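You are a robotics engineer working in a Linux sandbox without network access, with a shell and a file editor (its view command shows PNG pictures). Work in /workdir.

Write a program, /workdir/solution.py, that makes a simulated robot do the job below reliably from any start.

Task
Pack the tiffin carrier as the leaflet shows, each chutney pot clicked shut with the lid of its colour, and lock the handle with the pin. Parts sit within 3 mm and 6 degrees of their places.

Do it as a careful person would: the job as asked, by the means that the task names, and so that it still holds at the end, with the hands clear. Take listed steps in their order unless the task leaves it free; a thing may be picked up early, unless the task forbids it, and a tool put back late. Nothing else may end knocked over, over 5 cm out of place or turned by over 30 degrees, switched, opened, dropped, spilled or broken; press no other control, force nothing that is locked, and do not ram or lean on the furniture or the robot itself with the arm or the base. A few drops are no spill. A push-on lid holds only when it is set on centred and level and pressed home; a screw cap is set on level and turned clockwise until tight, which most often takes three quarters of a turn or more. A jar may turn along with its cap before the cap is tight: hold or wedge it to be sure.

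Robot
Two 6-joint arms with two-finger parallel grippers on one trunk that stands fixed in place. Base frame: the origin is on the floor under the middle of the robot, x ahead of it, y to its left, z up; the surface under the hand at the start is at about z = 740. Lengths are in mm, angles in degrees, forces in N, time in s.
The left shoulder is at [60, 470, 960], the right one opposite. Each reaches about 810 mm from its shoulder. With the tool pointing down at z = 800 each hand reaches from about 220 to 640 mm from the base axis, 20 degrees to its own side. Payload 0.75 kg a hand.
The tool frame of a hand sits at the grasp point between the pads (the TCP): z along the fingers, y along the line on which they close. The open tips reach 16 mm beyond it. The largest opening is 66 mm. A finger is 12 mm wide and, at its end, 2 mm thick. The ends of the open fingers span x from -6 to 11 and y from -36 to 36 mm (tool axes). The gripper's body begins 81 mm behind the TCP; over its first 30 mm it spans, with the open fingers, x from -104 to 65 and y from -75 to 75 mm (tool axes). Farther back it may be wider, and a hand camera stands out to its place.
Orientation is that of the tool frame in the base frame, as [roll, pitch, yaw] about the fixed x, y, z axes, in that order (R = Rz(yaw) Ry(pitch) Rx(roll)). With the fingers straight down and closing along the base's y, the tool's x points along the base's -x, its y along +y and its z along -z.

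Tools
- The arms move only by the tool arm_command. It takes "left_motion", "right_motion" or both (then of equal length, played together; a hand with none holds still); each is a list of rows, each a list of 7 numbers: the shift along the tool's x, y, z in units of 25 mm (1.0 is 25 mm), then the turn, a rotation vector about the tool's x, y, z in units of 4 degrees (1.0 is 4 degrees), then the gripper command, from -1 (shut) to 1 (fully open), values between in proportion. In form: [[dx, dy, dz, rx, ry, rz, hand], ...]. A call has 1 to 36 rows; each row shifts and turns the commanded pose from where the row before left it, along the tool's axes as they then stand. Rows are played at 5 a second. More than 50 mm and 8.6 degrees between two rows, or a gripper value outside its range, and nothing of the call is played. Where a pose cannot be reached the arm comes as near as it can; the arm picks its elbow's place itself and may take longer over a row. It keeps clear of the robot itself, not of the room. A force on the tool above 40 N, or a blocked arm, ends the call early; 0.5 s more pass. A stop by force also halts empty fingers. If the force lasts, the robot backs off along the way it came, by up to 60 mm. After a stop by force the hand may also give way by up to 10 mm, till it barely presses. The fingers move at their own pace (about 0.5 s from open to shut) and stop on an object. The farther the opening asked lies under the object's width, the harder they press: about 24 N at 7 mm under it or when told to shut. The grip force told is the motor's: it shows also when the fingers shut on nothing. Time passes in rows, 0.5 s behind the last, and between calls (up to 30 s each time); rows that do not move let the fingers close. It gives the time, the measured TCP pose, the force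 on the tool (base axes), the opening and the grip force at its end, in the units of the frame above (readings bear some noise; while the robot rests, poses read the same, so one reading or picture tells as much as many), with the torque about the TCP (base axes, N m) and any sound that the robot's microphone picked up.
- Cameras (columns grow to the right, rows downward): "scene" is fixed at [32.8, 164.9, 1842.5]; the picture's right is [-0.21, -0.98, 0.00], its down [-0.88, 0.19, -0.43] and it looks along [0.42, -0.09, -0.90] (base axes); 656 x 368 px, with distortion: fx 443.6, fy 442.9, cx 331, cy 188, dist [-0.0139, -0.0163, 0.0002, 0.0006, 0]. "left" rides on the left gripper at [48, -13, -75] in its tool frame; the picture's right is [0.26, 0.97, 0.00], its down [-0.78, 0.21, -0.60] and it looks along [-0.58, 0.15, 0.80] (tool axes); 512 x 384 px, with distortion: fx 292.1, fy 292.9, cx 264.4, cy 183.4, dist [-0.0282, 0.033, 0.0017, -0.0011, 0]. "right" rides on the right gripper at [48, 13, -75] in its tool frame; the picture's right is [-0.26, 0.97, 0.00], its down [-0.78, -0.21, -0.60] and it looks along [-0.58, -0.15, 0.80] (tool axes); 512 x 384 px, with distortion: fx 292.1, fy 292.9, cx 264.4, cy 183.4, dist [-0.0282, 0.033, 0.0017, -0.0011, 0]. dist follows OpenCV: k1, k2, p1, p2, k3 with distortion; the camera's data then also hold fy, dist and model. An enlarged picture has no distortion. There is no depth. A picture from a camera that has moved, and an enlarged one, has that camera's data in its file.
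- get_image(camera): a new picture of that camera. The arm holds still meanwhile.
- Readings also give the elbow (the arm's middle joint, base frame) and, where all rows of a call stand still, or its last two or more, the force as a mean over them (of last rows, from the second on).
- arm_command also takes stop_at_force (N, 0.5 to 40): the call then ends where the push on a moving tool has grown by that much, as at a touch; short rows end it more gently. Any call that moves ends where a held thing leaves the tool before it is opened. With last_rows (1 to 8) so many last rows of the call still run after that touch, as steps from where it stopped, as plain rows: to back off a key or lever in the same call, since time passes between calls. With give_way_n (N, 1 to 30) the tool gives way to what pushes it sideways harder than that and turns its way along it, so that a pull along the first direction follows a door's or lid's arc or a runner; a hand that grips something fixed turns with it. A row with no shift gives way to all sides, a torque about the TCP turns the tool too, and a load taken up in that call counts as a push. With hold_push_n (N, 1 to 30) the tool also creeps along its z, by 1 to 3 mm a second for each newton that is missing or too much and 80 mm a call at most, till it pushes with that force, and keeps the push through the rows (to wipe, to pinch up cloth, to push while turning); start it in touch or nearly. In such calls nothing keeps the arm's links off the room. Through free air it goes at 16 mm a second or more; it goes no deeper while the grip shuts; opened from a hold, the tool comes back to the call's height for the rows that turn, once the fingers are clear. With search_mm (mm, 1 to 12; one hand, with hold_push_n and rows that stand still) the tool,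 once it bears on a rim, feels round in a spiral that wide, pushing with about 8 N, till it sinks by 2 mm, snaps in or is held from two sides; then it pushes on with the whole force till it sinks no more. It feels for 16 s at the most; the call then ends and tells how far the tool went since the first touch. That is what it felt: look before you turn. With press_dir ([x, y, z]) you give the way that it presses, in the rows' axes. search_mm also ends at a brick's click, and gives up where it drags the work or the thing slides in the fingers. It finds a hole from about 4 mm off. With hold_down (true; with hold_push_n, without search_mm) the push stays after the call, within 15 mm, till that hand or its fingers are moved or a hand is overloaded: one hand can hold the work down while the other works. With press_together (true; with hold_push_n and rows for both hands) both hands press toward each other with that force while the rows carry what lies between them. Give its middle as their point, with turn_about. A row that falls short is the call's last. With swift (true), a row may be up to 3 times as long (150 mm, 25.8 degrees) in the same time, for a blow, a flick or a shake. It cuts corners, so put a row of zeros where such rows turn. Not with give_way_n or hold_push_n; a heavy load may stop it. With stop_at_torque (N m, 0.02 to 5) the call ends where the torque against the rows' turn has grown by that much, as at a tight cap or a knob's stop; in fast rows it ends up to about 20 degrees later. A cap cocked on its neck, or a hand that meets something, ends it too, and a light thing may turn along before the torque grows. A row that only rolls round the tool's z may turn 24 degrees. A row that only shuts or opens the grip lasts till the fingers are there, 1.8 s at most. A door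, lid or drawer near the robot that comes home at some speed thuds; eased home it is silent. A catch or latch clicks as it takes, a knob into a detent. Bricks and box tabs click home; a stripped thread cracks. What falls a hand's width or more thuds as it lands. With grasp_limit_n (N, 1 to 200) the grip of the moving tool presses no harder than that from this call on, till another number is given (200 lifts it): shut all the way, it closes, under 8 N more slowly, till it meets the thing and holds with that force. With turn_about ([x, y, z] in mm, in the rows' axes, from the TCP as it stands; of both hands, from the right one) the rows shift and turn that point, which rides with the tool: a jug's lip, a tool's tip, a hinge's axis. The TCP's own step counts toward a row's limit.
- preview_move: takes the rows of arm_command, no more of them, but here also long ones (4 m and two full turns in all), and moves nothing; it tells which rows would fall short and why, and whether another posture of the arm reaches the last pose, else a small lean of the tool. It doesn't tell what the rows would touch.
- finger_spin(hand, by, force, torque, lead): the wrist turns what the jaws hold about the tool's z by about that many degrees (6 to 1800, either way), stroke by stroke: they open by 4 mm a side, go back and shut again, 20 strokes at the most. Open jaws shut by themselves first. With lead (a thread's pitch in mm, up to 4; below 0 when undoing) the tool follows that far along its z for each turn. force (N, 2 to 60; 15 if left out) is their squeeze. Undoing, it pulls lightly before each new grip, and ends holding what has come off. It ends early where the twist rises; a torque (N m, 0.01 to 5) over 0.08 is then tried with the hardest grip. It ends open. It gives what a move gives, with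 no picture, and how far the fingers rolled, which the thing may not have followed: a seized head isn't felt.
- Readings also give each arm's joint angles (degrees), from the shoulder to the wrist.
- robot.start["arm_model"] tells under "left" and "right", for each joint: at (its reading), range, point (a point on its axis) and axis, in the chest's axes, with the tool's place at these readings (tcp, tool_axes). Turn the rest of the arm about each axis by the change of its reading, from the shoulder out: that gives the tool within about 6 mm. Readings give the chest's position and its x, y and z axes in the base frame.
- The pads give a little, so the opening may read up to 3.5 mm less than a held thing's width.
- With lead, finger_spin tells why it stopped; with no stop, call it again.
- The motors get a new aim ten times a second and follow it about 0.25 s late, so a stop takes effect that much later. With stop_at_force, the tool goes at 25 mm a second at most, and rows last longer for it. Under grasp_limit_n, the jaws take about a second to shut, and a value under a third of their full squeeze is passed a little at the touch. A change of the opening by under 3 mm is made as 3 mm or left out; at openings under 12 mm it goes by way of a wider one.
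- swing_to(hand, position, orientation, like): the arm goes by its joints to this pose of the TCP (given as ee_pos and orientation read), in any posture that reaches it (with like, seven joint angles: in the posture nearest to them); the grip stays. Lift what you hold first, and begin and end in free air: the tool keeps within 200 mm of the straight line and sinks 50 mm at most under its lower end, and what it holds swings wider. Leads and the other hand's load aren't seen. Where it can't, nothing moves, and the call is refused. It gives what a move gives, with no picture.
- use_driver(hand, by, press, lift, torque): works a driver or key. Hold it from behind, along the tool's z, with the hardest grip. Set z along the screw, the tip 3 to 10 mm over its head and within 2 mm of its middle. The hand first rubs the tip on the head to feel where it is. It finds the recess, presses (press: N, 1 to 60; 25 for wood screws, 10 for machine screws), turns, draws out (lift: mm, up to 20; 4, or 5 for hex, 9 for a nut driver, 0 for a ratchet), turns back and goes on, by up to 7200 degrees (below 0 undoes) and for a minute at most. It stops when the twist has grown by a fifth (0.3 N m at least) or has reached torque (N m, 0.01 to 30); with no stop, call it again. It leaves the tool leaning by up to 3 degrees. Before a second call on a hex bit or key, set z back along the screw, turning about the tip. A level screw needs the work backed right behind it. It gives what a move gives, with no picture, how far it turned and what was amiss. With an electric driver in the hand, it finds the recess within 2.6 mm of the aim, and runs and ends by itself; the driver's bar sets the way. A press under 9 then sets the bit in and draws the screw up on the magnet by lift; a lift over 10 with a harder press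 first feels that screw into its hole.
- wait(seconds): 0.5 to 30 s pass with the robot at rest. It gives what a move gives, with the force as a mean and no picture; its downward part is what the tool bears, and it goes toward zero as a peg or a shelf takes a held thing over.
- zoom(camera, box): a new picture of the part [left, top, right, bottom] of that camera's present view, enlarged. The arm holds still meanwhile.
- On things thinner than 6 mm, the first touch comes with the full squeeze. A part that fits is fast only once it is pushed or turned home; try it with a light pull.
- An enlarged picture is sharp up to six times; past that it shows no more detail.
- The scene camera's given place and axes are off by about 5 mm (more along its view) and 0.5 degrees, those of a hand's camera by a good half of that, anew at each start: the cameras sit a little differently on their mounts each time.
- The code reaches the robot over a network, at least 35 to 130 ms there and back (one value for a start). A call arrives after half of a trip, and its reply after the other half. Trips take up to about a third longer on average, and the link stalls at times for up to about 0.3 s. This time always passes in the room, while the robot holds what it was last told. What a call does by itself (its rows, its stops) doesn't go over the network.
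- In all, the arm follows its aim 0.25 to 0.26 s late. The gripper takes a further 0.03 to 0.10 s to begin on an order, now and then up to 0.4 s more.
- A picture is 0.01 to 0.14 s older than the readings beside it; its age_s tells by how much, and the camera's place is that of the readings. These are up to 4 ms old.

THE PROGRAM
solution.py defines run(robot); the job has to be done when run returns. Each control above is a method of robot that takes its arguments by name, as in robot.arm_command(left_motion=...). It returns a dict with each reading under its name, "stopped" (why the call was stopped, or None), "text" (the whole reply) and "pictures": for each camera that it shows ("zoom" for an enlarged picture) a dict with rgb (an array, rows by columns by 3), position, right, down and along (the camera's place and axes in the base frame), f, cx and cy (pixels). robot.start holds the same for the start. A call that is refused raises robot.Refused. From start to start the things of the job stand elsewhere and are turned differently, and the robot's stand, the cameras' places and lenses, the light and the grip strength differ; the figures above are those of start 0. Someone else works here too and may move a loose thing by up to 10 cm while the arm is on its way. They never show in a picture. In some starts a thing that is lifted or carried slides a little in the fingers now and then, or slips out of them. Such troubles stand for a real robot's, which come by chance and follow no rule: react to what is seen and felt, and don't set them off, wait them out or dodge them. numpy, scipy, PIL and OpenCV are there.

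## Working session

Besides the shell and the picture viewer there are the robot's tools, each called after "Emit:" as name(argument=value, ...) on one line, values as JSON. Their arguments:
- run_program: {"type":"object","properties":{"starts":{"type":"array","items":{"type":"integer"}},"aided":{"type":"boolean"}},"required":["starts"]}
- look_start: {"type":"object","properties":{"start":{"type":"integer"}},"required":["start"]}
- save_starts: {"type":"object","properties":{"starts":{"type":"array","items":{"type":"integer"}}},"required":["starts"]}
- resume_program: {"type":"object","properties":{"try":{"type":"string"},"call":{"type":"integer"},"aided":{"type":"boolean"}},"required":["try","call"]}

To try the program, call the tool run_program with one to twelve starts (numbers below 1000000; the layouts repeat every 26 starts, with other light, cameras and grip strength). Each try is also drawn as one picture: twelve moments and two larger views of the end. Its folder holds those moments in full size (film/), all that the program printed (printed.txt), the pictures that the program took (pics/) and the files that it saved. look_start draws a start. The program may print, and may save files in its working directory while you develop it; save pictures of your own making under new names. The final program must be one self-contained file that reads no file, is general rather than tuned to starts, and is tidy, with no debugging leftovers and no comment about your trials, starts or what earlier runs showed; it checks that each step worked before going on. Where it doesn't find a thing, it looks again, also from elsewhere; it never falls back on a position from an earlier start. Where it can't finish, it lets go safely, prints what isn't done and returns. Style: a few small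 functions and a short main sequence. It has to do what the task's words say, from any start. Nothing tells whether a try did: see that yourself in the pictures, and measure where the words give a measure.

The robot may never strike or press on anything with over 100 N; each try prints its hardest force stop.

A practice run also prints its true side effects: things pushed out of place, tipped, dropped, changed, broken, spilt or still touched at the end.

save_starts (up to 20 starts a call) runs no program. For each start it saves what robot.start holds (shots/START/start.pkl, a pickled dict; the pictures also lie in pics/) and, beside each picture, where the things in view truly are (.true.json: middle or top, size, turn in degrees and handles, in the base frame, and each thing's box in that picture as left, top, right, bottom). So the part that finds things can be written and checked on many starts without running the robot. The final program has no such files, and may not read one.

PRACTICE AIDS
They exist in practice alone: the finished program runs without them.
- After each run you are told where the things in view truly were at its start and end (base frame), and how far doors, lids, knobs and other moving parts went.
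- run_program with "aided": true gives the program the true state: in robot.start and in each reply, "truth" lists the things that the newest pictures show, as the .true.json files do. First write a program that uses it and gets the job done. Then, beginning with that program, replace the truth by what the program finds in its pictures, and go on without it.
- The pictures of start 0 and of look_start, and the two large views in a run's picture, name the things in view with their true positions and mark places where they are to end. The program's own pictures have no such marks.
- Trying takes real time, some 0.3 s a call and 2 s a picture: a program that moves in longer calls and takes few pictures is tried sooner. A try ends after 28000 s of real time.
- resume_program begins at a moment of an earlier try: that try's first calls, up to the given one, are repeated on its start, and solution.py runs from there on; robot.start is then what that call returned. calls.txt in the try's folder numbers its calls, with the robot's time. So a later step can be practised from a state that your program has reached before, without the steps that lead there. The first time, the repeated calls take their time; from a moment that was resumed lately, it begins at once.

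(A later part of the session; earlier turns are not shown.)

Emit:
run_program(starts=[0], aided=true)

```text
start 0: the program ran to its end; ended at 22 s after 33 calls; force stops 0; side effects: none; picture: runs/003_start0/film.png
truly, at the start (base frame, mm): tiffin carrier middle [545.0, 80.0, 827.0], turned -90.0 degrees; ribbed tin middle [397.0, 255.0, 764.0], turned 171.0 degrees; three well tin middle [407.0, 454.0, 764.0], turned -120.0 degrees; quartered tin middle [625.0, 411.0, 764.0], turned -175.0 degrees; cheela roll middle [712.0, -301.0, 753.0], turned -41.0 degrees; cheela roll middle [521.0, -383.0, 753.0], turned 14.0 degrees; cheela roll middle [503.0, -182.0, 761.0], turned -91.0 degrees; laddoo middle [385.0, -310.0, 764.0], turned -90.0 degrees; laddoo middle [330.0, -128.0, 756.0], turned -4.0 degrees; laddoo middle [555.0, -310.0, 764.0], turned -90.0 degrees; laddoo middle [562.0, -226.0, 764.0], turned -90.0 degrees; green chutney pot middle [493.0, -45.0, 753.0], turned 96.0 degrees; red chutney pot middle [408.0, -68.0, 753.0], turned 149.0 degrees; green chutney pot middle [317.0, -278.0, 753.0], turned 2.0 degrees; tiffin lid middle [562.0, 246.0, 749.0], turned -87.0 degrees; carrying handle middle [410.0, 59.0, 786.0], turned -90.0 degrees
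truly, at the end (base frame, mm): tiffin carrier middle [545.0, 80.0, 827.0], turned -90.0 degrees; ribbed tin middle [397.0, 255.0, 764.0], turned 171.0 degrees; three well tin middle [407.0, 454.0, 764.0], turned -120.0 degrees; quartered tin middle [625.0, 411.0, 764.0], turned -175.0 degrees; cheela roll middle [712.0, -301.0, 753.0], turned -41.0 degrees; cheela roll middle [521.0, -383.0, 753.0], turned 14.0 degrees; cheela roll middle [503.0, -182.0, 761.0], turned -91.0 degrees; laddoo middle [385.0, -310.0, 764.0], turned -90.0 degrees; laddoo middle [330.0, -128.0, 756.0], turned -4.0 degrees; laddoo middle [555.0, -310.0, 764.0], turned -90.0 degrees; laddoo middle [562.0, -226.0, 764.0], turned -90.0 degrees; green chutney pot middle [493.0, -45.0, 753.0], turned 96.0 degrees; red chutney pot middle [408.0, -68.0, 753.0], turned 149.0 degrees; green chutney pot middle [317.0, -278.0, 753.0], turned 2.0 degrees; tiffin lid middle [562.0, 246.0, 749.0], turned -87.0 degrees; carrying handle middle [410.0, 59.0, 786.0], turned -90.0 degrees
0, 753.0], 'size': [69.0, 26.0, 25.0], 'yaw': -41.0, 'tilt': 0, 'foot_top_z': [740.0, 765.0]}, {'name': 'cheela roll', 'centre': [521.0, -383.0, 753.0], 'size': [69.0, 26.0, 25.0], 'yaw': 14.0, 'tilt': 0, 'foot_top_z': [740.0, 765.0]}, {'name': 'cheela roll', 'centre': [503.0, -182.0, 761.0], 'size': [69.0, 26.0, 25.0], 'yaw': -91.0, 'tilt': 0, 'foot_top_z': [748.0, 773.0]}, {'name': 'laddoo', 'centre': [385.0, -310.0, 764.0], 'size': [34.0, 34.0, 33.0], 'yaw': -90.0, 'tilt': 0, 'foot_top_z': [748.0, 781.0]}, {'name': 'laddoo', 'centre': [330.0, -128.0, 756.0], 'size': [34.0, 34.0, 33.0], 'yaw': -4.0, 'tilt': 0, 'foot_top_z': [740.0, 773.0]}, {'name': 'laddoo', 'centre': [555.0, -310.0, 764.0], 'size': [34.0, 34.0, 33.0], 'yaw':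 -90.0, 'tilt': 0, 'foot_top_z': [748.0, 781.0]}, {'name': 'laddoo', 'centre': [562.0, -226.0, 764.0], 'size': [34.0, 34.0, 33.0], 'yaw': -90.0, 'tilt': 0, 'foot_top_z': [748.0, 781.0]}, {'name': 'green chutney pot', 'centre': [493.0, -45.0, 753.0], 'size': [32.0, 32.0, 27.0], 'yaw': 96.0, 'tilt': 0, 'foot_top_z': [740.0, 767.0]}, {'name': 'red chutney pot', 'centre': [408.0, -68.0, 753.0], 'size': [32.0, 32.0, 27.0], 'yaw': 149.0, 'tilt': 0, 'foot_top_z': [740.0, 767.0]}, {'name': 'green chutney pot', 'centre': [317.0, -278.0, 753.0], 'size': [32.0, 32.0, 27.0], 'yaw': 2.0, 'tilt': 0, 'foot_top_z': [740.0, 767.0]}, {'name': 'tiffin lid', 'centre': [562.0, 246.0, 749.0], 'size': [124.0, 124.0, 19.0], 'yaw': -87.0, 'tilt': 0, 'foot_top_z': [740.0, 759.0]}, {'name': 'carrying handle', 'centre': [410.0, 59.0, 786.0], 'size': [156.0, 28.0, 53.0], 'yaw': -90.0, 'tilt': 0, 'foot_top_z': [760.0, 813.0]}]
{'position': array([ 351.5,  285.6, 1016.3]), 'right': array([-0.261 ,  0.9651,  0.0209]), 'down': array([0.7923, 0.2018, 0.5757]), 'along': array([ 0.5514,  0.1668, -0.8174]), 'f': 581.0, 'cx': 328.5, 'cy': 167.3, 'age_s': 0.046, 'rgb': (384, 512, 3)}
1.00 times; it has an f, cx and cy of its own
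{'position': array([ 351.5,  285.6, 1016.3]), 'right': array([-0.261 ,  0.9651,  0.0209]), 'down': array([0.7923, 0.2018, 0.5757]), 'along': array([ 0.5514,  0.1668, -0.8174]), 'f': 291.2, 'cx': 263.3, 'cy': 183.9, 'age_s': 0.03, 'rgb': (384, 512, 3)}
7.99 times; it has an f, cx and cy of its own
{'position': array([ 351.5,  285.6, 1016.3]), 'right': array([-0.261 ,  0.9651,  0.0209]), 'down': array([0.7923, 0.2018, 0.5757]), 'along': array([ 0.5514,  0.1668, -0.8173]), 'f': 2333.9, 'cx': 515.3, 'cy': 267.3, 'age_s': 0.037, 'rgb': (384, 512, 3)}
```

```bash
cd /workdir; cat runs/002_start0/printed.txt | cut -c1-600; cat runs/002_start0/calls.txt | head; ls runs/002_start0/pics | wc -l
```

```text
0cat: runs/002_start0/printed.txt: No such file or directory
cat: runs/002_start0/calls.txt: No such file or directory
ls: cannot access 'runs/002_start0/pics': No such file or directory
```

```bash
cd /workdir; ls runs; cat runs/003_start0/printed.txt | cut -c1-400; cat runs/003_start0/calls.txt | head -5;  ls runs/003_start0/pics | wc -l
```

```text
001_start0
003_start0
time_s: 0.8
left_ee_pos: [328.4, 131.4, 1055.6]
left_orientation: [179.2, -0.5, 179.9]
left_contact_force: [-1.0, 1.1, -0.6]
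left_mean force: [-0.59, 0.69, -0.43]
left_wrist_torque: [-0.12, -0.03, -0.02]
left_opening: 66.0
left_finger_force: 0.1
left_joint angles: [51.6, 15.2, 0.0, 70.7, -0.1, 95.0, 51.4]
left_elbow: [144.2, 363.0, 1233.9]
right_ee_pos: [379.9, -170.4, 982.1]
right_orientation: [-179.5, -0.6, -179.8]
right_contact_force: [-0.1, -0.8, -0.5]
right_mean force: [-0.4, -0.26, -0.15]
right_wrist_torque: [0.0, -0.09, 0.0]
right_opening: 66.0
right_finger_force: 0.1
right_joint angles: [43.1, 17.1, 0.0, 82.0, 0.1, 81.8, 42.8]
right_elbow: [166.1, -371.0, 1229.2]
left joints allow a turn about the tool's z of: [220.0, -120.0]
chest position: [0.0, 0.0, 960.0]
chest axes: [[1.0, 0.0, 0.0], [0.0, 1.0, 0.0], [0.0, 0.0, 1.0]]
['stopped', 'text', 'time_s', 'left_ee_pos', 'left_orientation', 'left_contact_force', 'left_mean force', 'left_wrist_torque', 'left_opening', 'left_finger_force', 'left_joint angles', 'left_elbow', 'right_ee_pos', 'right_orientation', 'right_contact_force', 'right_mean force', 'right_wrist_torque', 'right_opening', 'right_finger_force', 'right_joint angles', 'right_elbow', "left joints allow a tu
0.5164740085601807
0.8 [328.4, 131.4, 1055.6] [179.2, -0.5, 179.9] [-1.0, 1.1, -0.6] [51.6, 15.2, 0.0, 70.7, -0.1, 95.0, 51.4] 66.0 None []
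[1, 0, 0] 1.5 [304.1, 128.4, 1049.8] [178.5, -0.9, 179.6] [5.5, -6.4, 3.1] [54.5, 13.1, 0.0, 74.8, -0.1, 93.8, 54.1] 66.0 None []
[0, 0, 0] 2.2 [304.1, 129.0, 1049.4] [178.5, -0.9, 179.7] [5.8, -7.4, 2.5] [54.5, 13.1, 0.0, 75.0, -0.1, 93.8, 54.1] 66.0 None []
[-1, 0, 0] 3.0 [325.8, 131.9, 1057.3] [179.3, -0.4, 180.0] [-4.6, 5.6, -3.4] [51.9, 14.6, 0.0, 71.2, -0.1, 94.9, 51.8] 66.0 None []
[0, 0, 0] 3.7 [326.3, 131.4, 1057.1] [179.3, -0.4, 180.0] [-4.5, 6.2, -2.9] [51.9, 14.8, 0.0, 71.0, -0.1, 95.0, 51.8] 66.0 None []
[0, 1, 0] 4.4 [328.9, 154.0, 1051.9] [178.7, -1.0, 180.0] [6.8, -7.0, 2.5] [49.6, 12.1, 0.0, 75.8, -0.1, 93.7, 49.6] 66.0 None []
[0, -1, 0] 5.2 [326.4, 132.5, 1056.6] [179.3, -0.4, 179.7] [-5.3, 5.9, -3.1] [51.8, 14.6, 0.0, 71.3, -0.1, 94.8, 51.4] 66.0 None []
[0, 0, 1] 5.9 [327.5, 131.2, 1033.5] [179.3, -0.3, 179.8] [2.1, -2.0, 2.3] [51.8, 14.8, 0.0, 75.5, -0.1, 90.5, 51.5] 66.0 None []
[0, 0, 0] 6.7 [327.3, 131.4, 1032.7] [179.3, -0.4, 179.8] [1.9, -2.3, 3.2] [51.8, 14.8, 0.0, 75.6, -0.1, 90.4, 51.5] 66.0 None []
[0, 0, -1] 7.4 [326.8, 131.7, 1056.4] [179.3, -0.4, 179.8] [-4.8, 6.8, -2.8] [51.8, 14.8, 0.0, 71.2, -0.1, 94.8, 51.5] 66.0 None []
[0.04, 0, 0] 8.1 [326.7, 131.9, 1056.8] [179.3, -0.4, 179.8] [-3.7, 5.9, -3.1] [51.8, 14.8, 0.0, 71.0, -0.1, 95.0, 51.5] 66.0 None []
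[0.04, 0, 0] 8.9 [326.7, 131.9, 1056.9] [179.3, -0.4, 179.8] [-1.4, 1.0, 0.0] [51.8, 14.8, 0.0, 71.0, -0.1, 95.0, 51.6] 66.0 None []
[0.04, 0, 0] 9.6 [326.6, 131.8, 1056.8] [179.3, -0.4, 179.9] [1.3, -1.4, 2.1] [51.8, 14.8, 0.0, 71.0, -0.1, 95.0, 51.6] 66.0 None []
[0.04, 0, 0] 10.3 [325.7, 131.7, 1056.2] [179.2, -0.5, 179.9] [3.3, -3.2, 2.8] [51.9, 14.8, 0.0, 71.2, -0.1, 95.0, 51.7] 66.0 None []
[0.04, 0, 0] 11.1 [324.0, 131.0, 1055.1] [179.0, -0.6, 179.9] [3.8, -5.2, 3.1] [52.2, 14.8, 0.0, 71.4, -0.1, 95.0, 51.9] 66.0 None []
[0, 0.04, 0] 11.8 [323.7, 130.8, 1053.9] [179.0, -0.6, 179.8] [3.7, -5.1, 2.3] [52.2, 14.8, 0.0, 71.6, -0.1, 94.7, 51.9] 66.0 None []
[0, 0.04, 0] 12.6 [323.6, 131.4, 1052.9] [178.9, -0.7, 179.8] [4.9, -7.3, 2.5] [52.2, 14.8, 0.0, 71.8, -0.1, 94.7, 51.9] 66.0 None []
[0, 0.04, 0] 13.3 [323.3, 131.7, 1052.3] [178.8, -0.8, 179.8] [3.8, -6.7, 2.7] [52.2, 14.8, 0.0, 72.0, -0.1, 94.7, 51.9] 66.0 None []
[0, 0.04, 0] 14.0 [323.1, 132.8, 1051.0] [178.6, -0.9, 179.8] [6.8, -8.3, 2.4] [52.1, 14.7, 0.0, 72.3, -0.1, 94.7, 51.8] 66.0 None []
[0, 0.04, 0] 14.8 [323.5, 133.1, 1051.1] [178.7, -0.9, 179.8] [5.7, -6.3, 2.7] [52.0, 14.7, 0.0, 72.3, -0.1, 94.7, 51.8] 66.0 None []
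[0, 0, 0.04] 15.5 [323.7, 133.5, 1049.7] [178.7, -0.9, 179.8] [6.4, -7.9, 3.4] [52.0, 14.7, 0.0, 72.6, -0.1, 94.4, 51.7] 66.0 None []
[0, 0, 0.04] 16.2 [323.5, 133.8, 1048.8] [178.7, -0.9, 179.8] [5.6, -8.6, 3.9] [52.0, 14.5, 0.0, 73.0, -0.1, 94.1, 51.7] 66.0 None []
[0, 0, 0.04] 17.0 [323.9, 134.3, 1048.0] [178.7, -0.9, 179.8] [5.9, -7.9, 3.4] [51.9, 14.5, 0.0, 73.2, -0.1, 93.9, 51.6] 66.0 None []
[0, 0, 0.04] 17.7 [323.9, 134.7, 1046.2] [178.7, -0.9, 179.8] [6.6, -8.1, 2.9] [51.8, 14.5, 0.0, 73.5, -0.1, 93.6, 51.6] 66.0 None []
[0, 0, 0.04] 18.6 [324.1, 134.6, 1046.0] [178.7, -0.9, 179.8] [5.4, -8.3, 2.8] [51.8, 14.5, 0.0, 73.6, -0.1, 93.5, 51.6] 66.0 None []
time_s: 19.9
left_ee_pos: [398.4, 299.7, 939.7]
left_orientation: [179.3, -1.6, -179.7]
left_contact_force: [7.2, -3.5, 0.3]
left_wrist_torque: [0.01, 0.16, 0.05]
left_opening: 66.0
left_finger_force: 0.1
left_joint angles: [26.6, 8.9, 0.0, 102.2, 0.1, 70.8, 26.9]
left_elbow: [154.0, 423.0, 1247.0]
right_ee_pos: [379.9, -170.7, 982.2]
right_orientation: [-179.5, -0.7, -179.8]
right_contact_force: [-0.4, -0.4, -0.1]
right_wrist_torque: [0.06, -0.09, 0.01]
right_opening: 66.0
right_finger_force: 0.0
right_joint angles: [43.0, 17.1, 0.0, 82.0, 0.1, 81.8, 42.8]
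right_elbow: [166.1, -371.0, 1229.2]
chest position: [0.0, 0.0, 960.0]
chest axes: [[1.0, 0.0, 0.0], [0.0, 1.0, 0.0], [0.0, 0.0, 1.0]]
19.9 [398.4, 299.7, 939.7] [179.3, -1.6, -179.7] [7.2, -3.5, 0.3] [26.6, 8.9, 0.0, 102.2, 0.1, 70.8, 26.9] 66.0 None []
0.9615581035614014
21.4 [398.0, 299.9, 939.6] [179.3, -1.6, -179.7] [6.9, -3.9, -0.9] [26.6, 8.8, 0.0, 102.3, 0.1, 70.7, 26.9] 66.0 None []
22.1 [398.0, 299.9, 939.6] [179.3, -1.6, -179.7] [7.3, -3.1, 0.0] [26.6, 8.8, 0.0, 102.3, 0.1, 70.7, 26.9] 66.0 None []
left hand would fall short: row 1 (row 1: the arm is stretched; short by 141.0 mm and 0.0 degrees; no clear posture reaches the last pose from here)
taken
['stopped', 'text', 'taken', 'truth', 'pictures']
[{'name': 'tiffin carrier', 'centre': [545.0, 80.0, 827.0], 'size': [144.0, 144.0, 174.0], 'yaw': -90.0, 'tilt': 0, 'foot_top_z': [740.0, 914.0]}, {'name': 'ribbed tin', 'centre': [397.0, 255.0, 764.0], 'size': [150.0, 123.0, 48.0], 'yaw': 171.0, 'tilt': 0, 'foot_top_z': [740.0, 788.0]}, {'name': 'three well tin', 'centre': [407.0, 454.0, 764.0], 'size': [150.0, 123.0, 48.0], 'yaw': -120.0, 'tilt'
1.99 times; it has an f, cx and cy of its own
['stopped', 'text', '1.99 times; it has an f, cx and cy of its own', 'truth', 'pictures']
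[{'name': 'tiffin carrier', 'centre': [545.0, 80.0, 827.0], 'size': [144.0, 144.0, 174.0], 'yaw': -90.0, 'tilt': 0, 'foot_top_z': [740.0, 914.0]}, {'name': 'ribbed tin', 'centre': [397.0, 255.0, 764.0], 'size': [150.0, 123.0, 48.0], 'yaw': 171.0, 'tilt': 0, 'foot_top_z': [740.0, 788.0]}, {'name': 'three well tin', 'centre': [407.0, 454.0, 764.0], 'size': [150.0, 123.0, 48.0], 'yaw': -120.0, 'tilt'
{'position': array([ 351.5,  285.6, 1016.3]), 'right': array([-0.261 ,  0.9651,  0.0209]), 'down': array([0.7923, 0.2018, 0.5757]), 'along': array([ 0.5514,  0.1668, -0.8174]), 'f': 581.0, 'cx': 328.5, 'cy': 167.3, 'age_s': 0.046, 'rgb': (384, 512, 3)}
1.00 times; it has an f, cx and cy of its own
{'position': array([ 351.5,  285.6, 1016.3]), 'right': array([-0.261 ,  0.9651,  0.0209]), 'down': array([0.7923, 0.2018, 0.5757]), 'along': array([ 0.5514,  0.1668, -0.8174]), 'f': 291.2, 'cx': 263.3, 'cy': 183.9, 'age_s': 0.03, 'rgb': (384, 512, 3)}
7.99 times; it has an f, cx and cy of its own
{'position': array([ 351.5,  285.6, 1016.3]), 'right': array([-0.261 ,  0.9651,  0.0209]), 'down': array([0.7923, 0.2018, 0.5757]), 'along': array([ 0.5514,  0.1668, -0.8173]), 'f': 2333.9, 'cx': 515.3, 'cy': 267.3, 'age_s': 0.037, 'rgb': (384, 512, 3)}
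1 0.8 s arm_command
2 1.5 s arm_command
3 2.2 s arm_command
4 3.0 s arm_command
5 3.7 s arm_command
14
```

```bash
mkdir -p /workdir/dev && cd /workdir && cat > dev/kin.py <<'EOF'
import numpy as np
from scipy.spatial.transform import Rotation as Rot
SIDE = {"left": 1.0, "right": -1.0}
def rx(a):
    c, s = np.cos(a), np.sin(a); return np.array([[1, 0, 0], [0, c, -s], [0, s, c]])
def ry(a):
    c, s = np.cos(a), np.sin(a); return np.array([[c, 0, s], [0, 1, 0], [-s, 0, c]])
def rz(a):
    c, s = np.cos(a), np.sin(a); return np.array([[c, -s, 0], [s, c, 0], [0, 0, 1]])
def unit(v):
    v = np.asarray(v, float); return v / np.linalg.norm(v)
def rpy2R(o): return Rot.from_euler("xyz", o, degrees=True).as_matrix()
def R2rpy(R): return Rot.from_matrix(R).as_euler("xyz", degrees=True)
UPPER = np.array([59.55, 0, 300.0]); FORE = 300.0; TOOL = 199.7
def q_of(hand, ja):
    s = -SIDE[hand]
    return np.radians([s * ja[0], ja[1], ja[3], s * ja[4], ja[5], s * ja[6]])
def ja_of(hand, q):
    s = -SIDE[hand]; d = np.degrees(q)
    return [s * d[0], d[1], 0.0, d[2], s * d[3], d[4], s * d[5]]
def fk(hand, q, full=False):
    p0 = np.array([60.0, 470.0 * SIDE[hand], 960.0])
    R1 = rz(q[0]); R2 = R1 @ ry(q[1]); p2 = p0 + R2 @ UPPER
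    R3 = R2 @ ry(q[2]); p3 = p2 + R3[:, 2] * FORE
    R4 = R3 @ rz(q[3]); R5 = R4 @ ry(q[4]); R6 = R5 @ rz(q[5])
    p = p3 + R6[:, 2] * TOOL
    if full:
        return p, R6, [p0, p0, p2, p3, p3, p3], [R1[:, 2], R2[:, 1], R3[:, 1], R4[:, 2], R5[:, 1], R6[:, 2]]
    return p, R6
def ik(hand, p, R):
    w = p - R[:, 2] * TOOL - np.array([60.0, 470.0 * SIDE[hand], 960.0])
    q0 = np.arctan2(w[1], w[0]); r = np.hypot(w[0], w[1]); d = np.linalg.norm(w)
    a = np.linalg.norm(UPPER); off = np.arctan2(UPPER[0], UPPER[2])
    c = (d * d - a * a - FORE ** 2) / (2 * a * FORE)
    if abs(c) > 1: return None
    e = np.arccos(c)
    q1 = np.arctan2(r, w[2]) - np.arctan2(FORE * np.sin(e), a + FORE * np.cos(e)) - off
    q2 = e + off
    M = (rz(q0) @ ry(q1 + q2)).T @ R
    q4 = np.arccos(np.clip(M[2, 2], -1, 1)); q3 = np.arctan2(M[1, 2], M[0, 2]); q5 = np.arctan2(M[2, 1], -M[2, 0])
    return np.array([q0, q1, q2, q3, q4, q5])
def cam_mount(hand):
    s = SIDE[hand]
    r = np.array([np.sin(np.radians(15)) * s, np.cos(np.radians(15)), 0])
    a = unit([-0.58, 0.155 * s, 0.80]); a = unit(a - r * (a @ r))
    return np.array([48.0, -13.0 * s, -75.0]), np.column_stack([r, np.cross(a, r), a])
def tool_R(z, x):
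    z = unit(z); x = unit(np.asarray(x, float) - z * (z @ np.asarray(x, float)))
    return np.column_stack([x, np.cross(z, x), z])
def look_pose(hand, cam, at, up):
    a = unit(np.asarray(at, float) - cam); d = unit(-np.asarray(up, float) + a * (a @ np.asarray(up, float)))
    Rc = np.column_stack([np.cross(d, a), d, a]); t, Rm = cam_mount(hand)
    R = Rc @ Rm.T
    return np.asarray(cam, float) - R @ t, R
EOF
cat > tmp/t.py <<'EOF'
import sys; sys.path.insert(0,'dev')
from kin import *
import pickle
for s in range(4):
    d=pickle.load(open(f'shots/{s}/start.pkl','rb'))
    for h in ('left','right'):
        q=q_of(h,d['arm_model'][h]['at']); p,R=fk(h,q)
        R0=rpy2R(d[h+'_orientation'])
        print(h,np.round(p-d[h+'_ee_pos'],2),np.round(np.degrees(Rot.from_matrix(R0.T@R).as_rotvec()),2),np.round(np.degrees(ik(h,np.array(d[h+'_ee_pos']),R0)-q),2))
        c=d['pictures'][h]; Rc=np.column_stack([c['right'],c['down'],c['along']])
        print('  ',np.round(R0.T@(c['position']-d[h+'_ee_pos']),2),np.round(np.degrees(Rot.from_matrix(cam_mount(h)[1].T@R0.T@Rc).as_rotvec()),2), c['f'],c['cx'],c['cy'])
EOF
python3 tmp/t.py
```

```text
left [-0.18  0.05 -0.04] [-0.03  0.01 -0.  ] [ 0.02  0.01 -0.02 -0.01 -0.02  0.02]
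   [ 48.94 -13.25 -75.46] [ 0.3  -0.01  0.13] 292.1 264.4 183.4
right [0.07 0.06 0.03] [-0.04  0.05 -0.08] [ 0.03 -0.02  0.04 -0.06 -0.03  0.12]
   [ 48.32  13.2  -73.64] [ 0.38  0.14 -0.16] 292.1 264.4 183.4
left [-0.03  0.09  0.13] [-0.02  0.05  0.07] [-0.02 -0.02  0.05  0.02 -0.08 -0.09]
   [ 48.65 -13.07 -75.84] [ 0.32 -0.09  0.15] 292.1 264.4 183.4
right [ 0.01 -0.12  0.16] [-0.01  0.01 -0.04] [ 0.02  0.02 -0.   -0.01 -0.02  0.05]
   [ 48.42  12.79 -73.34] [ 0.28  0.1  -0.15] 292.1 264.4 183.4
left [-0.04 -0.06 -0.27] [0.01 0.01 0.06] [ 0.   -0.01 -0.04  0.01  0.05 -0.05]
   [ 48.54 -12.22 -75.17] [ 0.26 -0.12  0.16] 292.1 264.4 183.4
right [ 0.05 -0.04 -0.03] [-0.02  0.08 -0.01] [ 0.05 -0.02  0.03 -0.08 -0.04  0.05]
   [ 47.64  13.05 -73.63] [ 0.32  0.07 -0.08] 292.1 264.4 183.4
left [-0.16  0.01 -0.07] [0.05 0.03 0.04] [-0.01  0.03 -0.05  0.05  0.03 -0.05]
   [ 48.5  -12.16 -75.47] [ 0.29 -0.19  0.11] 292.1 264.4 183.4
right [-0.14  0.01  0.12] [ 0.02  0.01 -0.08] [-0.02 -0.    0.02  0.   -0.04  0.06]
   [ 47.92  13.07 -73.57] [ 0.26  0.06 -0.15] 292.1 264.4 183.4
```

```bash
cd /workdir && cat > dev/build.sh <<'EOF'
#!/bin/bash
# usage: build.sh file...  -> solution.py
cd /workdir; cat "$@" > solution.py; python3 -m py_compile solution.py
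EOF
chmod +x dev/build.sh
cat > dev/x1.py <<'EOF'
import pickle, os
LOG=[]
def go(robot,h,p,R):
    try:
        return robot.swing_to(hand=h,position=list(map(float,p)),orientation=list(map(float,R2rpy(R))))
    except robot.Refused as e:
        print("refused",h,p,e); return None
def snap(robot,h,tag,r=None,box=(0,0,512,384)):
    z=robot.zoom(camera=h,box=list(map(int,box)))
    LOG.append(dict(tag=tag,cam=h,pic=z["pictures"]["zoom"],r=None if r is None else {k:v for k,v in r.items() if k not in("text","pictures")},truth=z.get("truth")))
    print(len(LOG)-1,tag)
    return z["pictures"]["zoom"]
def box_at(pic,P,half):
    d=np.asarray(P,float)-pic["position"]; zc=d@pic["along"]
    u=pic["cx"]+pic["f"]*(d@pic["right"])/zc; v=pic["cy"]+pic["f"]*(d@pic["down"])/zc; w=pic["f"]*half/zc
    W,H=pic["rgb"].shape[1],pic["rgb"].shape[0]
    w=min(w,W/2-1); h=w*H/W
    u=np.clip(u,w,W-w); v=np.clip(v,h,H-h)
    return [u-w,v-h,u+w,v+h]
def closeup(robot,h,tag,cam,at,half,up=(-1,0,0),aim=None):
    p,R=look_pose(h,np.array(cam,float),aim if aim is not None else at,up)
    print(tag,np.round(p),np.round(R2rpy(R)))
    r=go(robot,h,p,R)
    if r is None: return
    robot.arm_command(**{h+"_motion":[[0,0,0,0,0,0,1]]*2})
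    pic=snap(robot,h,tag,r)
    snap(robot,h,tag+"_z",r,box_at(pic,at,half))
    return pic
def run(robot):
    print(os.getcwd(), os.listdir("."), os.path.exists("/workdir/dev"))
    go(robot,"right",[300,-450,1050],rpy2R([180,0,180]))
    closeup(robot,"left","ribbed",[397,255,1000],[397,255,764],110)
    closeup(robot,"left","well",[407,454,1000],[407,454,764],110)
    closeup(robot,"left","quart",[580,411,1000],[625,411,764],110)
    closeup(robot,"left","lid",[450,330,950],[562,246,750],110)
    closeup(robot,"left","handle",[380,70,1020],[380,60,770],130)
    closeup(robot,"left","handle2",[250,200,950],[380,60,770],130,up=(-1,1,-1))
    closeup(robot,"left","carrier",[480,120,1080],[545,80,780],130)
    closeup(robot,"left","carrier2",[400,250,950],[545,80,830],130,up=(0,0,-1))
    pic=closeup(robot,"left","leaflet",[480,110,1070],[740,80,850],230,up=(0,0,-1))
    for y in (60,130,200):
        for x in (110,190,270,350):
            snap(robot,"left","leaf",None,[x,y,x+100,y+75])
    go(robot,"left",[300,450,1050],rpy2R([180,0,180]))
    closeup(robot,"right","pots",[400,-150,930],[470,-70,750],110)
    closeup(robot,"right","pin",[300,-150,900],[360,-20,770],60,up=(0,0,-1))
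    closeup(robot,"right","roll",[450,-250,930],[520,-200,750],80)
    pickle.dump(LOG,open("log.pkl","wb"))
EOF
dev/build.sh dev/kin.py dev/x1.py
```

```text
(no output)
```

Emit:
run_program(starts=[0], aided=true)

```text
start 0: the program ran to its end; ended at 27 s after 53 calls; force stops 0; side effects: none; picture: runs/004_start0/film.png
truly, at the start (base frame, mm): tiffin carrier middle [545.0, 80.0, 827.0], turned -90.0 degrees; ribbed tin middle [397.0, 255.0, 764.0], turned 171.0 degrees; three well tin middle [407.0, 454.0, 764.0], turned -120.0 degrees; quartered tin middle [625.0, 411.0, 764.0], turned -175.0 degrees; cheela roll middle [712.0, -301.0, 753.0], turned -41.0 degrees; cheela roll middle [521.0, -383.0, 753.0], turned 14.0 degrees; cheela roll middle [503.0, -182.0, 761.0], turned -91.0 degrees; laddoo middle [385.0, -310.0, 764.0], turned -90.0 degrees; laddoo middle [330.0, -128.0, 756.0], turned -4.0 degrees; laddoo middle [555.0, -310.0, 764.0], turned -90.0 degrees; laddoo middle [562.0, -226.0, 764.0], turned -90.0 degrees; green chutney pot middle [493.0, -45.0, 753.0], turned 96.0 degrees; red chutney pot middle [408.0, -68.0, 753.0], turned 149.0 degrees; green chutney pot middle [317.0, -278.0, 753.0], turned 2.0 degrees; tiffin lid middle [562.0, 246.0, 749.0], turned -87.0 degrees; carrying handle middle [410.0, 59.0, 786.0], turned -90.0 degrees
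truly, at the end (base frame, mm): tiffin carrier middle [545.0, 80.0, 827.0], turned -90.0 degrees; ribbed tin middle [397.0, 255.0, 764.0], turned 171.0 degrees; three well tin middle [407.0, 454.0, 764.0], turned -120.0 degrees; quartered tin middle [625.0, 411.0, 764.0], turned -175.0 degrees; cheela roll middle [712.0, -301.0, 753.0], turned -41.0 degrees; cheela roll middle [521.0, -383.0, 753.0], turned 14.0 degrees; cheela roll middle [503.0, -182.0, 761.0], turned -91.0 degrees; laddoo middle [385.0, -310.0, 764.0], turned -90.0 degrees; laddoo middle [330.0, -128.0, 756.0], turned -4.0 degrees; laddoo middle [555.0, -310.0, 764.0], turned -90.0 degrees; laddoo middle [562.0, -226.0, 764.0], turned -90.0 degrees; green chutney pot middle [493.0, -45.0, 753.0], turned 96.0 degrees; red chutney pot middle [408.0, -68.0, 753.0], turned 149.0 degrees; green chutney pot middle [317.0, -278.0, 753.0], turned 2.0 degrees; tiffin lid middle [562.0, 246.0, 749.0], turned -87.0 degrees; carrying handle middle [410.0, 59.0, 786.0], turned -90.0 degrees
/workdir/runs/004_start0 ['.link', 'solution.py', 'printed.txt', 'pics'] True
ribbed [392. 255. 910.] [-169.  -35.  161.]
0 ribbed
1 ribbed_z
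well [402. 454. 910.] [-169.  -35.  161.]
2 well
3 well_z
quart [592. 411. 911.] [-173.  -25.  163.]
refused left [591.67719382 411.13372158 910.77206008] it found no way there; nothing moved
lid [487. 298. 874.] [-156.   -3.  162.]
4 lid
5 lid_z
handle [375.  67. 930.] [-166.  -35.  160.]
6 handle
7 handle_z
handle2 [292. 155. 885.] [179.  10. 119.]
8 handle2
9 handle2_z
carrier [494. 108. 992.] [-165.  -22.  161.]
refused left [493.73829078 108.37871133 991.82854761] it found no way there; nothing moved
carrier2 [450. 192. 903.] [173.  24. 114.]
10 carrier2
11 carrier2_z
leaflet [ 545.  103. 1008.] [177.  13. 158.]
refused left [ 544.97953188  102.6369705  1008.18215279] it found no way there; nothing moved
12 leaf
13 leaf
14 leaf
15 leaf
16 leaf
17 leaf
18 leaf
19 leaf
20 leaf
21 leaf
22 leaf
23 leaf
pots [ 425. -115.  851.] [ 152.   -9. -159.]
24 pots
25 pots_z
pin [327. -93. 836.] [-177.   11. -100.]
26 pin
27 pin_z
roll [ 477. -227.  847.] [ 160.  -11. -161.]
28 roll
29 roll_z
```

```bash
cd /workdir; d=$(ls -d runs/* | tail -1); ls $d; cat $d/printed.txt | cut -c1-300
```

```text
calls.txt
film
film.png
log.pkl
pics
printed.txt
solution.py
/workdir/runs/004_start0 ['.link', 'solution.py', 'printed.txt', 'pics'] True
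ribbed [392. 255. 910.] [-169.  -35.  161.]
0 ribbed
1 ribbed_z
well [402. 454. 910.] [-169.  -35.  161.]
2 well
3 well_z
quart [592. 411. 911.] [-173.  -25.  163.]
refused left [591.67719382 411.13372158 910.77206008] it found no way there; nothing moved
lid [487. 298. 874.] [-156.   -3.  162.]
4 lid
5 lid_z
handle [375.  67. 930.] [-166.  -35.  160.]
6 handle
7 handle_z
handle2 [292. 155. 885.] [179.  10. 119.]
8 handle2
9 handle2_z
carrier [494. 108. 992.] [-165.  -22.  161.]
refused left [493.73829078 108.37871133 991.82854761] it found no way there; nothing moved
carrier2 [450. 192. 903.] [173.  24. 114.]
10 carrier2
11 carrier2_z
leaflet [ 545.  103. 1008.] [177.  13. 158.]
refused left [ 544.97953188  102.6369705  1008.18215279] it found no way there; nothing moved
12 leaf
13 leaf
14 leaf
15 leaf
16 leaf
17 leaf
18 leaf
19 leaf
20 leaf
21 leaf
22 leaf
23 leaf
pots [ 425. -115.  851.] [ 152.   -9. -159.]
24 pots
25 pots_z
pin [327. -93. 836.] [-177.   11. -100.]
26 pin
27 pin_z
roll [ 477. -227.  847.] [ 160.  -11. -161.]
28 roll
29 roll_z
```

```bash
cd /workdir && cat > dev/sheet.py <<'EOF'
import sys, pickle, numpy as np, cv2
def sheet(ims, out, cols=3, labels=None, scale=1.0):
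    H=max(i.shape[0] for i in ims); W=max(i.shape[1] for i in ims)
    rows=(len(ims)+cols-1)//cols
    m=np.zeros((rows*H,cols*W,3),np.uint8)
    for k,i in enumerate(ims):
        i=i.copy()
        if i.ndim==2: i=np.dstack([i]*3)
        if labels: cv2.putText(i,str(labels[k]),(4,16),0,0.55,(255,0,255),2)
        m[k//cols*H:k//cols*H+i.shape[0],k%cols*W:k%cols*W+i.shape[1]]=i
    if scale!=1: m=cv2.resize(m,None,fx=scale,fy=scale,interpolation=cv2.INTER_AREA if scale<1 else cv2.INTER_CUBIC)
    cv2.imwrite(out,m[:,:,::-1])
if __name__=="__main__":
    L=pickle.load(open(sys.argv[1],'rb')); idx=[int(a) for a in sys.argv[4:]]
    sheet([L[i]['pic']['rgb'] for i in idx],sys.argv[2],int(sys.argv[3]),[f"{i} {L[i]['tag']}" for i in idx])
EOF
python3 dev/sheet.py runs/004_start0/log.pkl tmp/a.png 3 1 3 5 7 9 10 ; python3 dev/sheet.py runs/004_start0/log.pkl tmp/b.png 3 11 24 25 26 27 29
```

```text
(no output)
```

View /workdir/tmp/a.png

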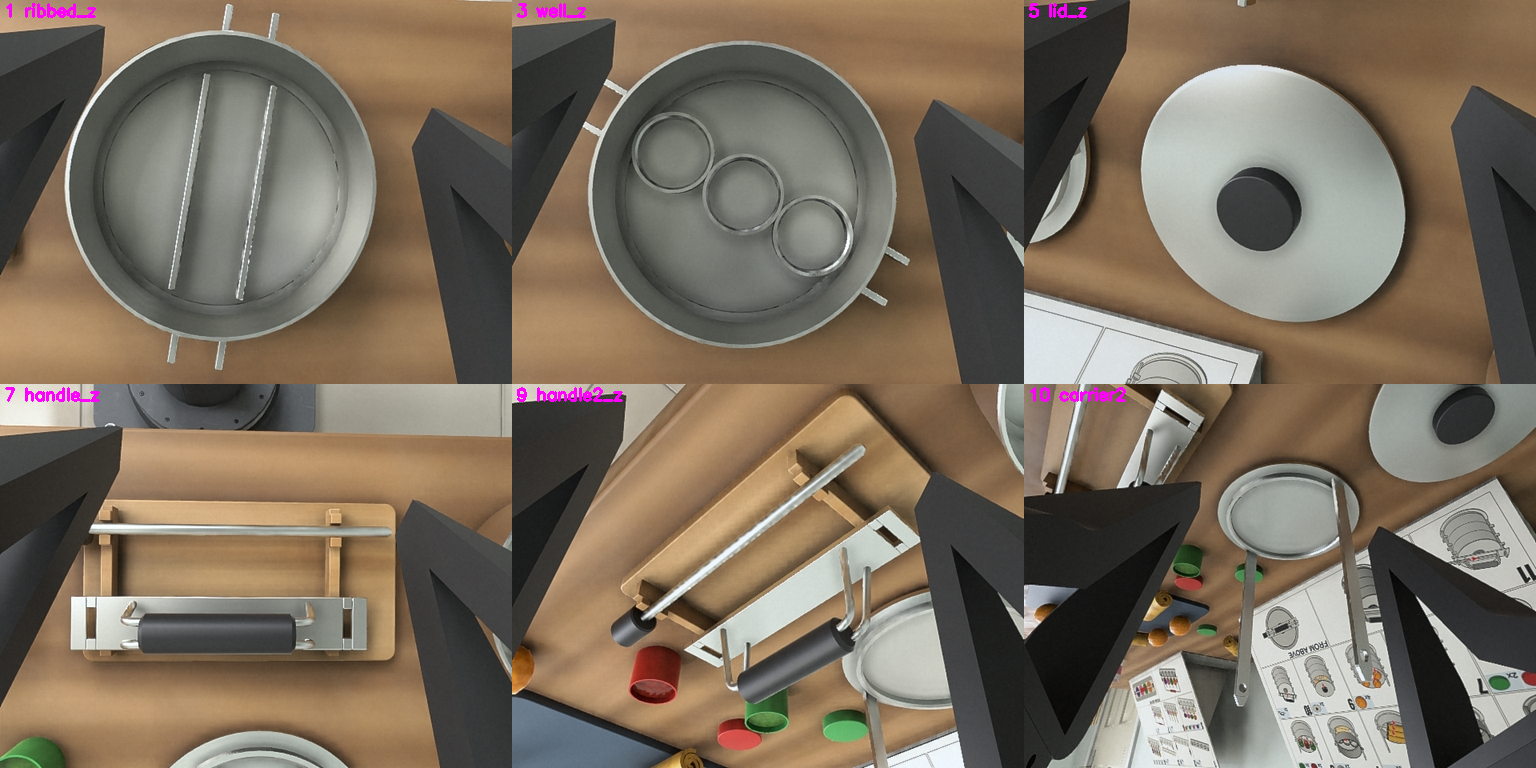

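View /workdir/tmp/b.png

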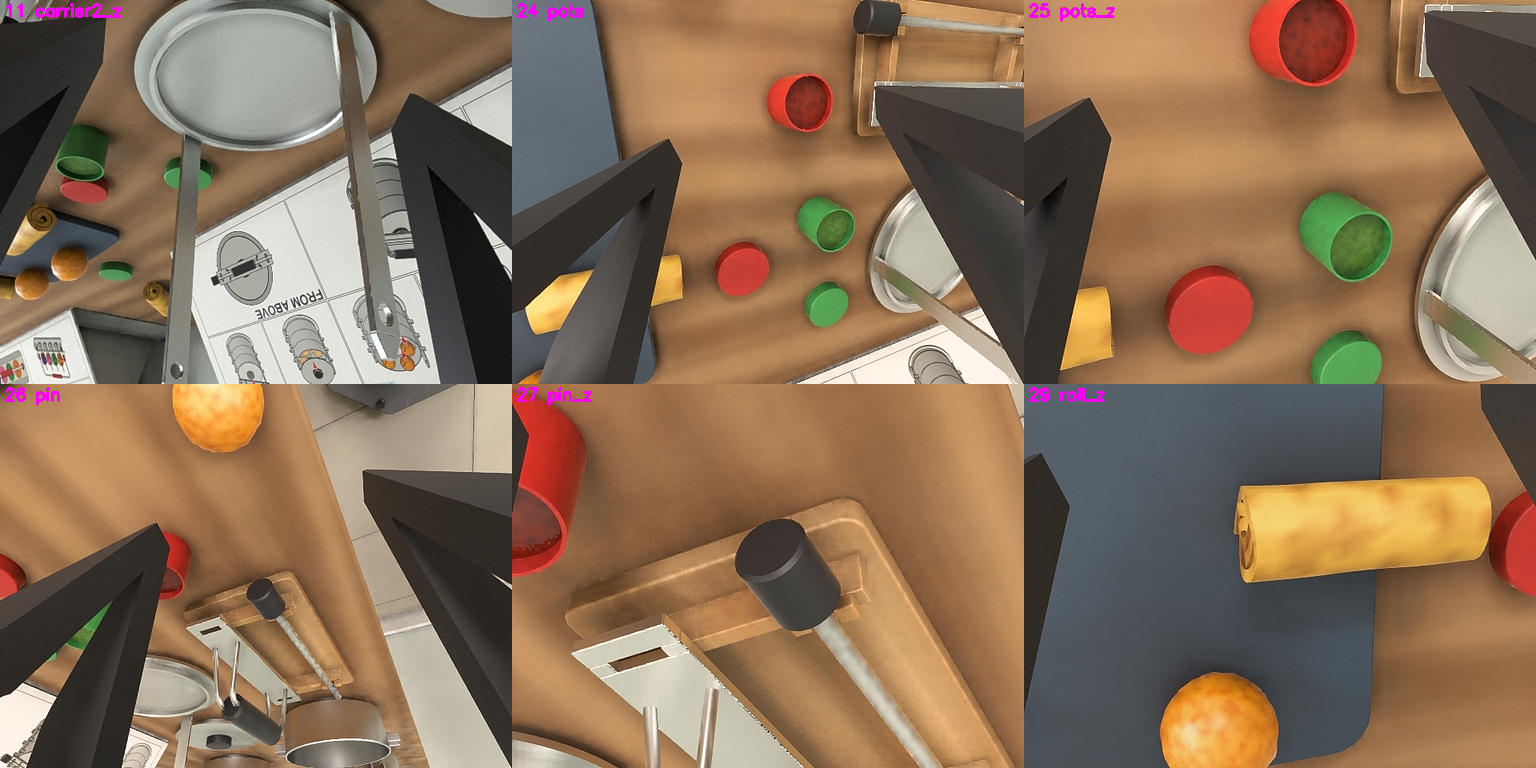

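```bash
cd /workdir && cat > dev/mot.py <<'EOF'
import pickle
LOG=[]
class Arm:
    def __init__(s, robot, hand):
        s.robot, s.hand = robot, hand
        s.r = robot.start
        s.cmd = s.q(); s.grip = 1.0; s.trace=[]
    def pose(s): return np.array(s.r[s.hand+"_ee_pos"]), rpy2R(s.r[s.hand+"_orientation"])
    def q(s): return ik(s.hand, *s.pose())
    def play(s, qs, **kw):
        rows=[]; p,R=fk(s.hand,s.cmd)
        for q in qs:
            p2,R2=fk(s.hand,q)
            rows.append([float(v) for v in np.r_[R.T@(p2-p)/25, np.degrees(Rot.from_matrix(R.T@R2).as_rotvec())/4, s.grip]]); p,R=p2,R2
        for i in range(0,len(rows),36):
            s.r=s.robot.arm_command(**{s.hand+"_motion":rows[i:i+36]},**kw)
            if s.r["stopped"]: print("STOP",s.r["stopped"])
        s.cmd=np.array(qs[-1]); s.trace.append((s.cmd.copy(),q_of(s.hand,s.r[s.hand+"_joint angles"]),s.q(),s.r[s.hand+"_contact_force"],s.r[s.hand+"_wrist_torque"]))
        return s.r
    def joint(s,q,rest=1,step=35):
        n=1
        while True:
            qs=[s.cmd+(q-s.cmd)*k/n for k in range(n+1)]; P=[fk(s.hand,a) for a in qs]
            if all(np.linalg.norm(a[0]-b[0])<step and Rot.from_matrix(a[1].T@b[1]).magnitude()<np.radians(8) for a,b in zip(P,P[1:])): break
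            n+=1
        return s.play(qs[1:]+[q]*rest)
    def line(s,p,R,rest=1,step=35,**kw):
        p0,R0=fk(s.hand,s.cmd); w=Rot.from_matrix(R0.T@R).as_rotvec()
        n=int(max(np.linalg.norm(p-p0)/step,np.degrees(np.linalg.norm(w))/8))+1
        qs=[ik(s.hand,p0+(p-p0)*k/n,R0@Rot.from_rotvec(w*k/n).as_matrix()) for k in range(1,n+1)]
        return s.play(qs+[qs[-1]]*rest,**kw)
def snap(robot,h,tag,arm=None,box=(0,0,512,384)):
    z=robot.zoom(camera=h,box=list(map(int,box)))
    LOG.append(dict(tag=tag,cam=h,pic=z["pictures"]["zoom"],cmd=None if arm is None else arm.cmd.copy(),r=None if arm is None else {k:v for k,v in arm.r.items() if k not in("text","pictures")},truth=z.get("truth")))
    return z["pictures"]["zoom"]
def box_at(pic,P,half):
    d=np.asarray(P,float)-pic["position"]; zc=d@pic["along"]
    u=pic["cx"]+pic["f"]*(d@pic["right"])/zc; v=pic["cy"]+pic["f"]*(d@pic["down"])/zc; w=pic["f"]*half/zc
    W,H=pic["rgb"].shape[1],pic["rgb"].shape[0]
    w=min(w,W/2-1); h=w*H/W
    u=np.clip(u,w,W-w); v=np.clip(v,h,H-h)
    return [u-w,v-h,u+w,v+h]
def okq(q):
    if q is None: return False
    d=np.degrees(q)
    return -90<d[1]<66 and 25<d[2]<170 and abs(d[3])<120 and 15<d[4]<120 and abs(d[5])<165
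def truth_of(robot):
    return robot.start["truth"]
EOF
cat > dev/x2.py <<'EOF'
def run(robot):
    rng=np.random.default_rng(1)
    L=Arm(robot,"left"); Rr=Arm(robot,"right")
    Rr.joint(ik("right",np.array([330,-450,1080.]),rpy2R([180,0,180])))
    T={t["name"]:np.array(t["centre"]) for t in robot.start["truth"]}
    tins=[T[n] for n in ("ribbed tin","three well tin","quartered tin","tiffin lid") if n in T]
    mid=np.mean(tins,0)
    k=0
    while k<50:
        at=mid+np.r_[rng.uniform(-70,70,2),0]
        p=np.array([rng.uniform(280,600),rng.uniform(130,680),rng.uniform(930,1060)])
        if p[0]>520 and p[1]<T["tiffin carrier"][1]+330: continue
        R=rpy2R([180+rng.uniform(-35,35),rng.uniform(-40,40),180+rng.uniform(-120,120)])
        q=ik("left",p,R)
        if not okq(q): continue
        t,Rm=cam_mount("left"); c=p+R@t; a=(R@Rm)[:,2]
        if a@unit(at-c)<np.cos(np.radians(8)): continue
        if min(fk("left",L.cmd+(q-L.cmd)*u)[0][2] for u in np.linspace(0,1,10))<925: continue
        L.joint(q,rest=3); snap(robot,"left",f"v{k}",L); k+=1
        if k%10==0:
            for j in (0,3,4,5):
                for sg in (1,-1):
                    dq=np.zeros(6); dq[j]=sg*np.radians(4)
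                    L.joint(q+dq,rest=0); L.joint(q,rest=3); snap(robot,"left",f"b{j}{sg:+d}",L)
            if k>=20: pass
    pickle.dump(LOG,open("log.pkl","wb")); pickle.dump(L.trace,open("trace.pkl","wb"))
EOF
dev/build.sh dev/kin.py dev/mot.py dev/x2.py
```

```text
(no output)
```

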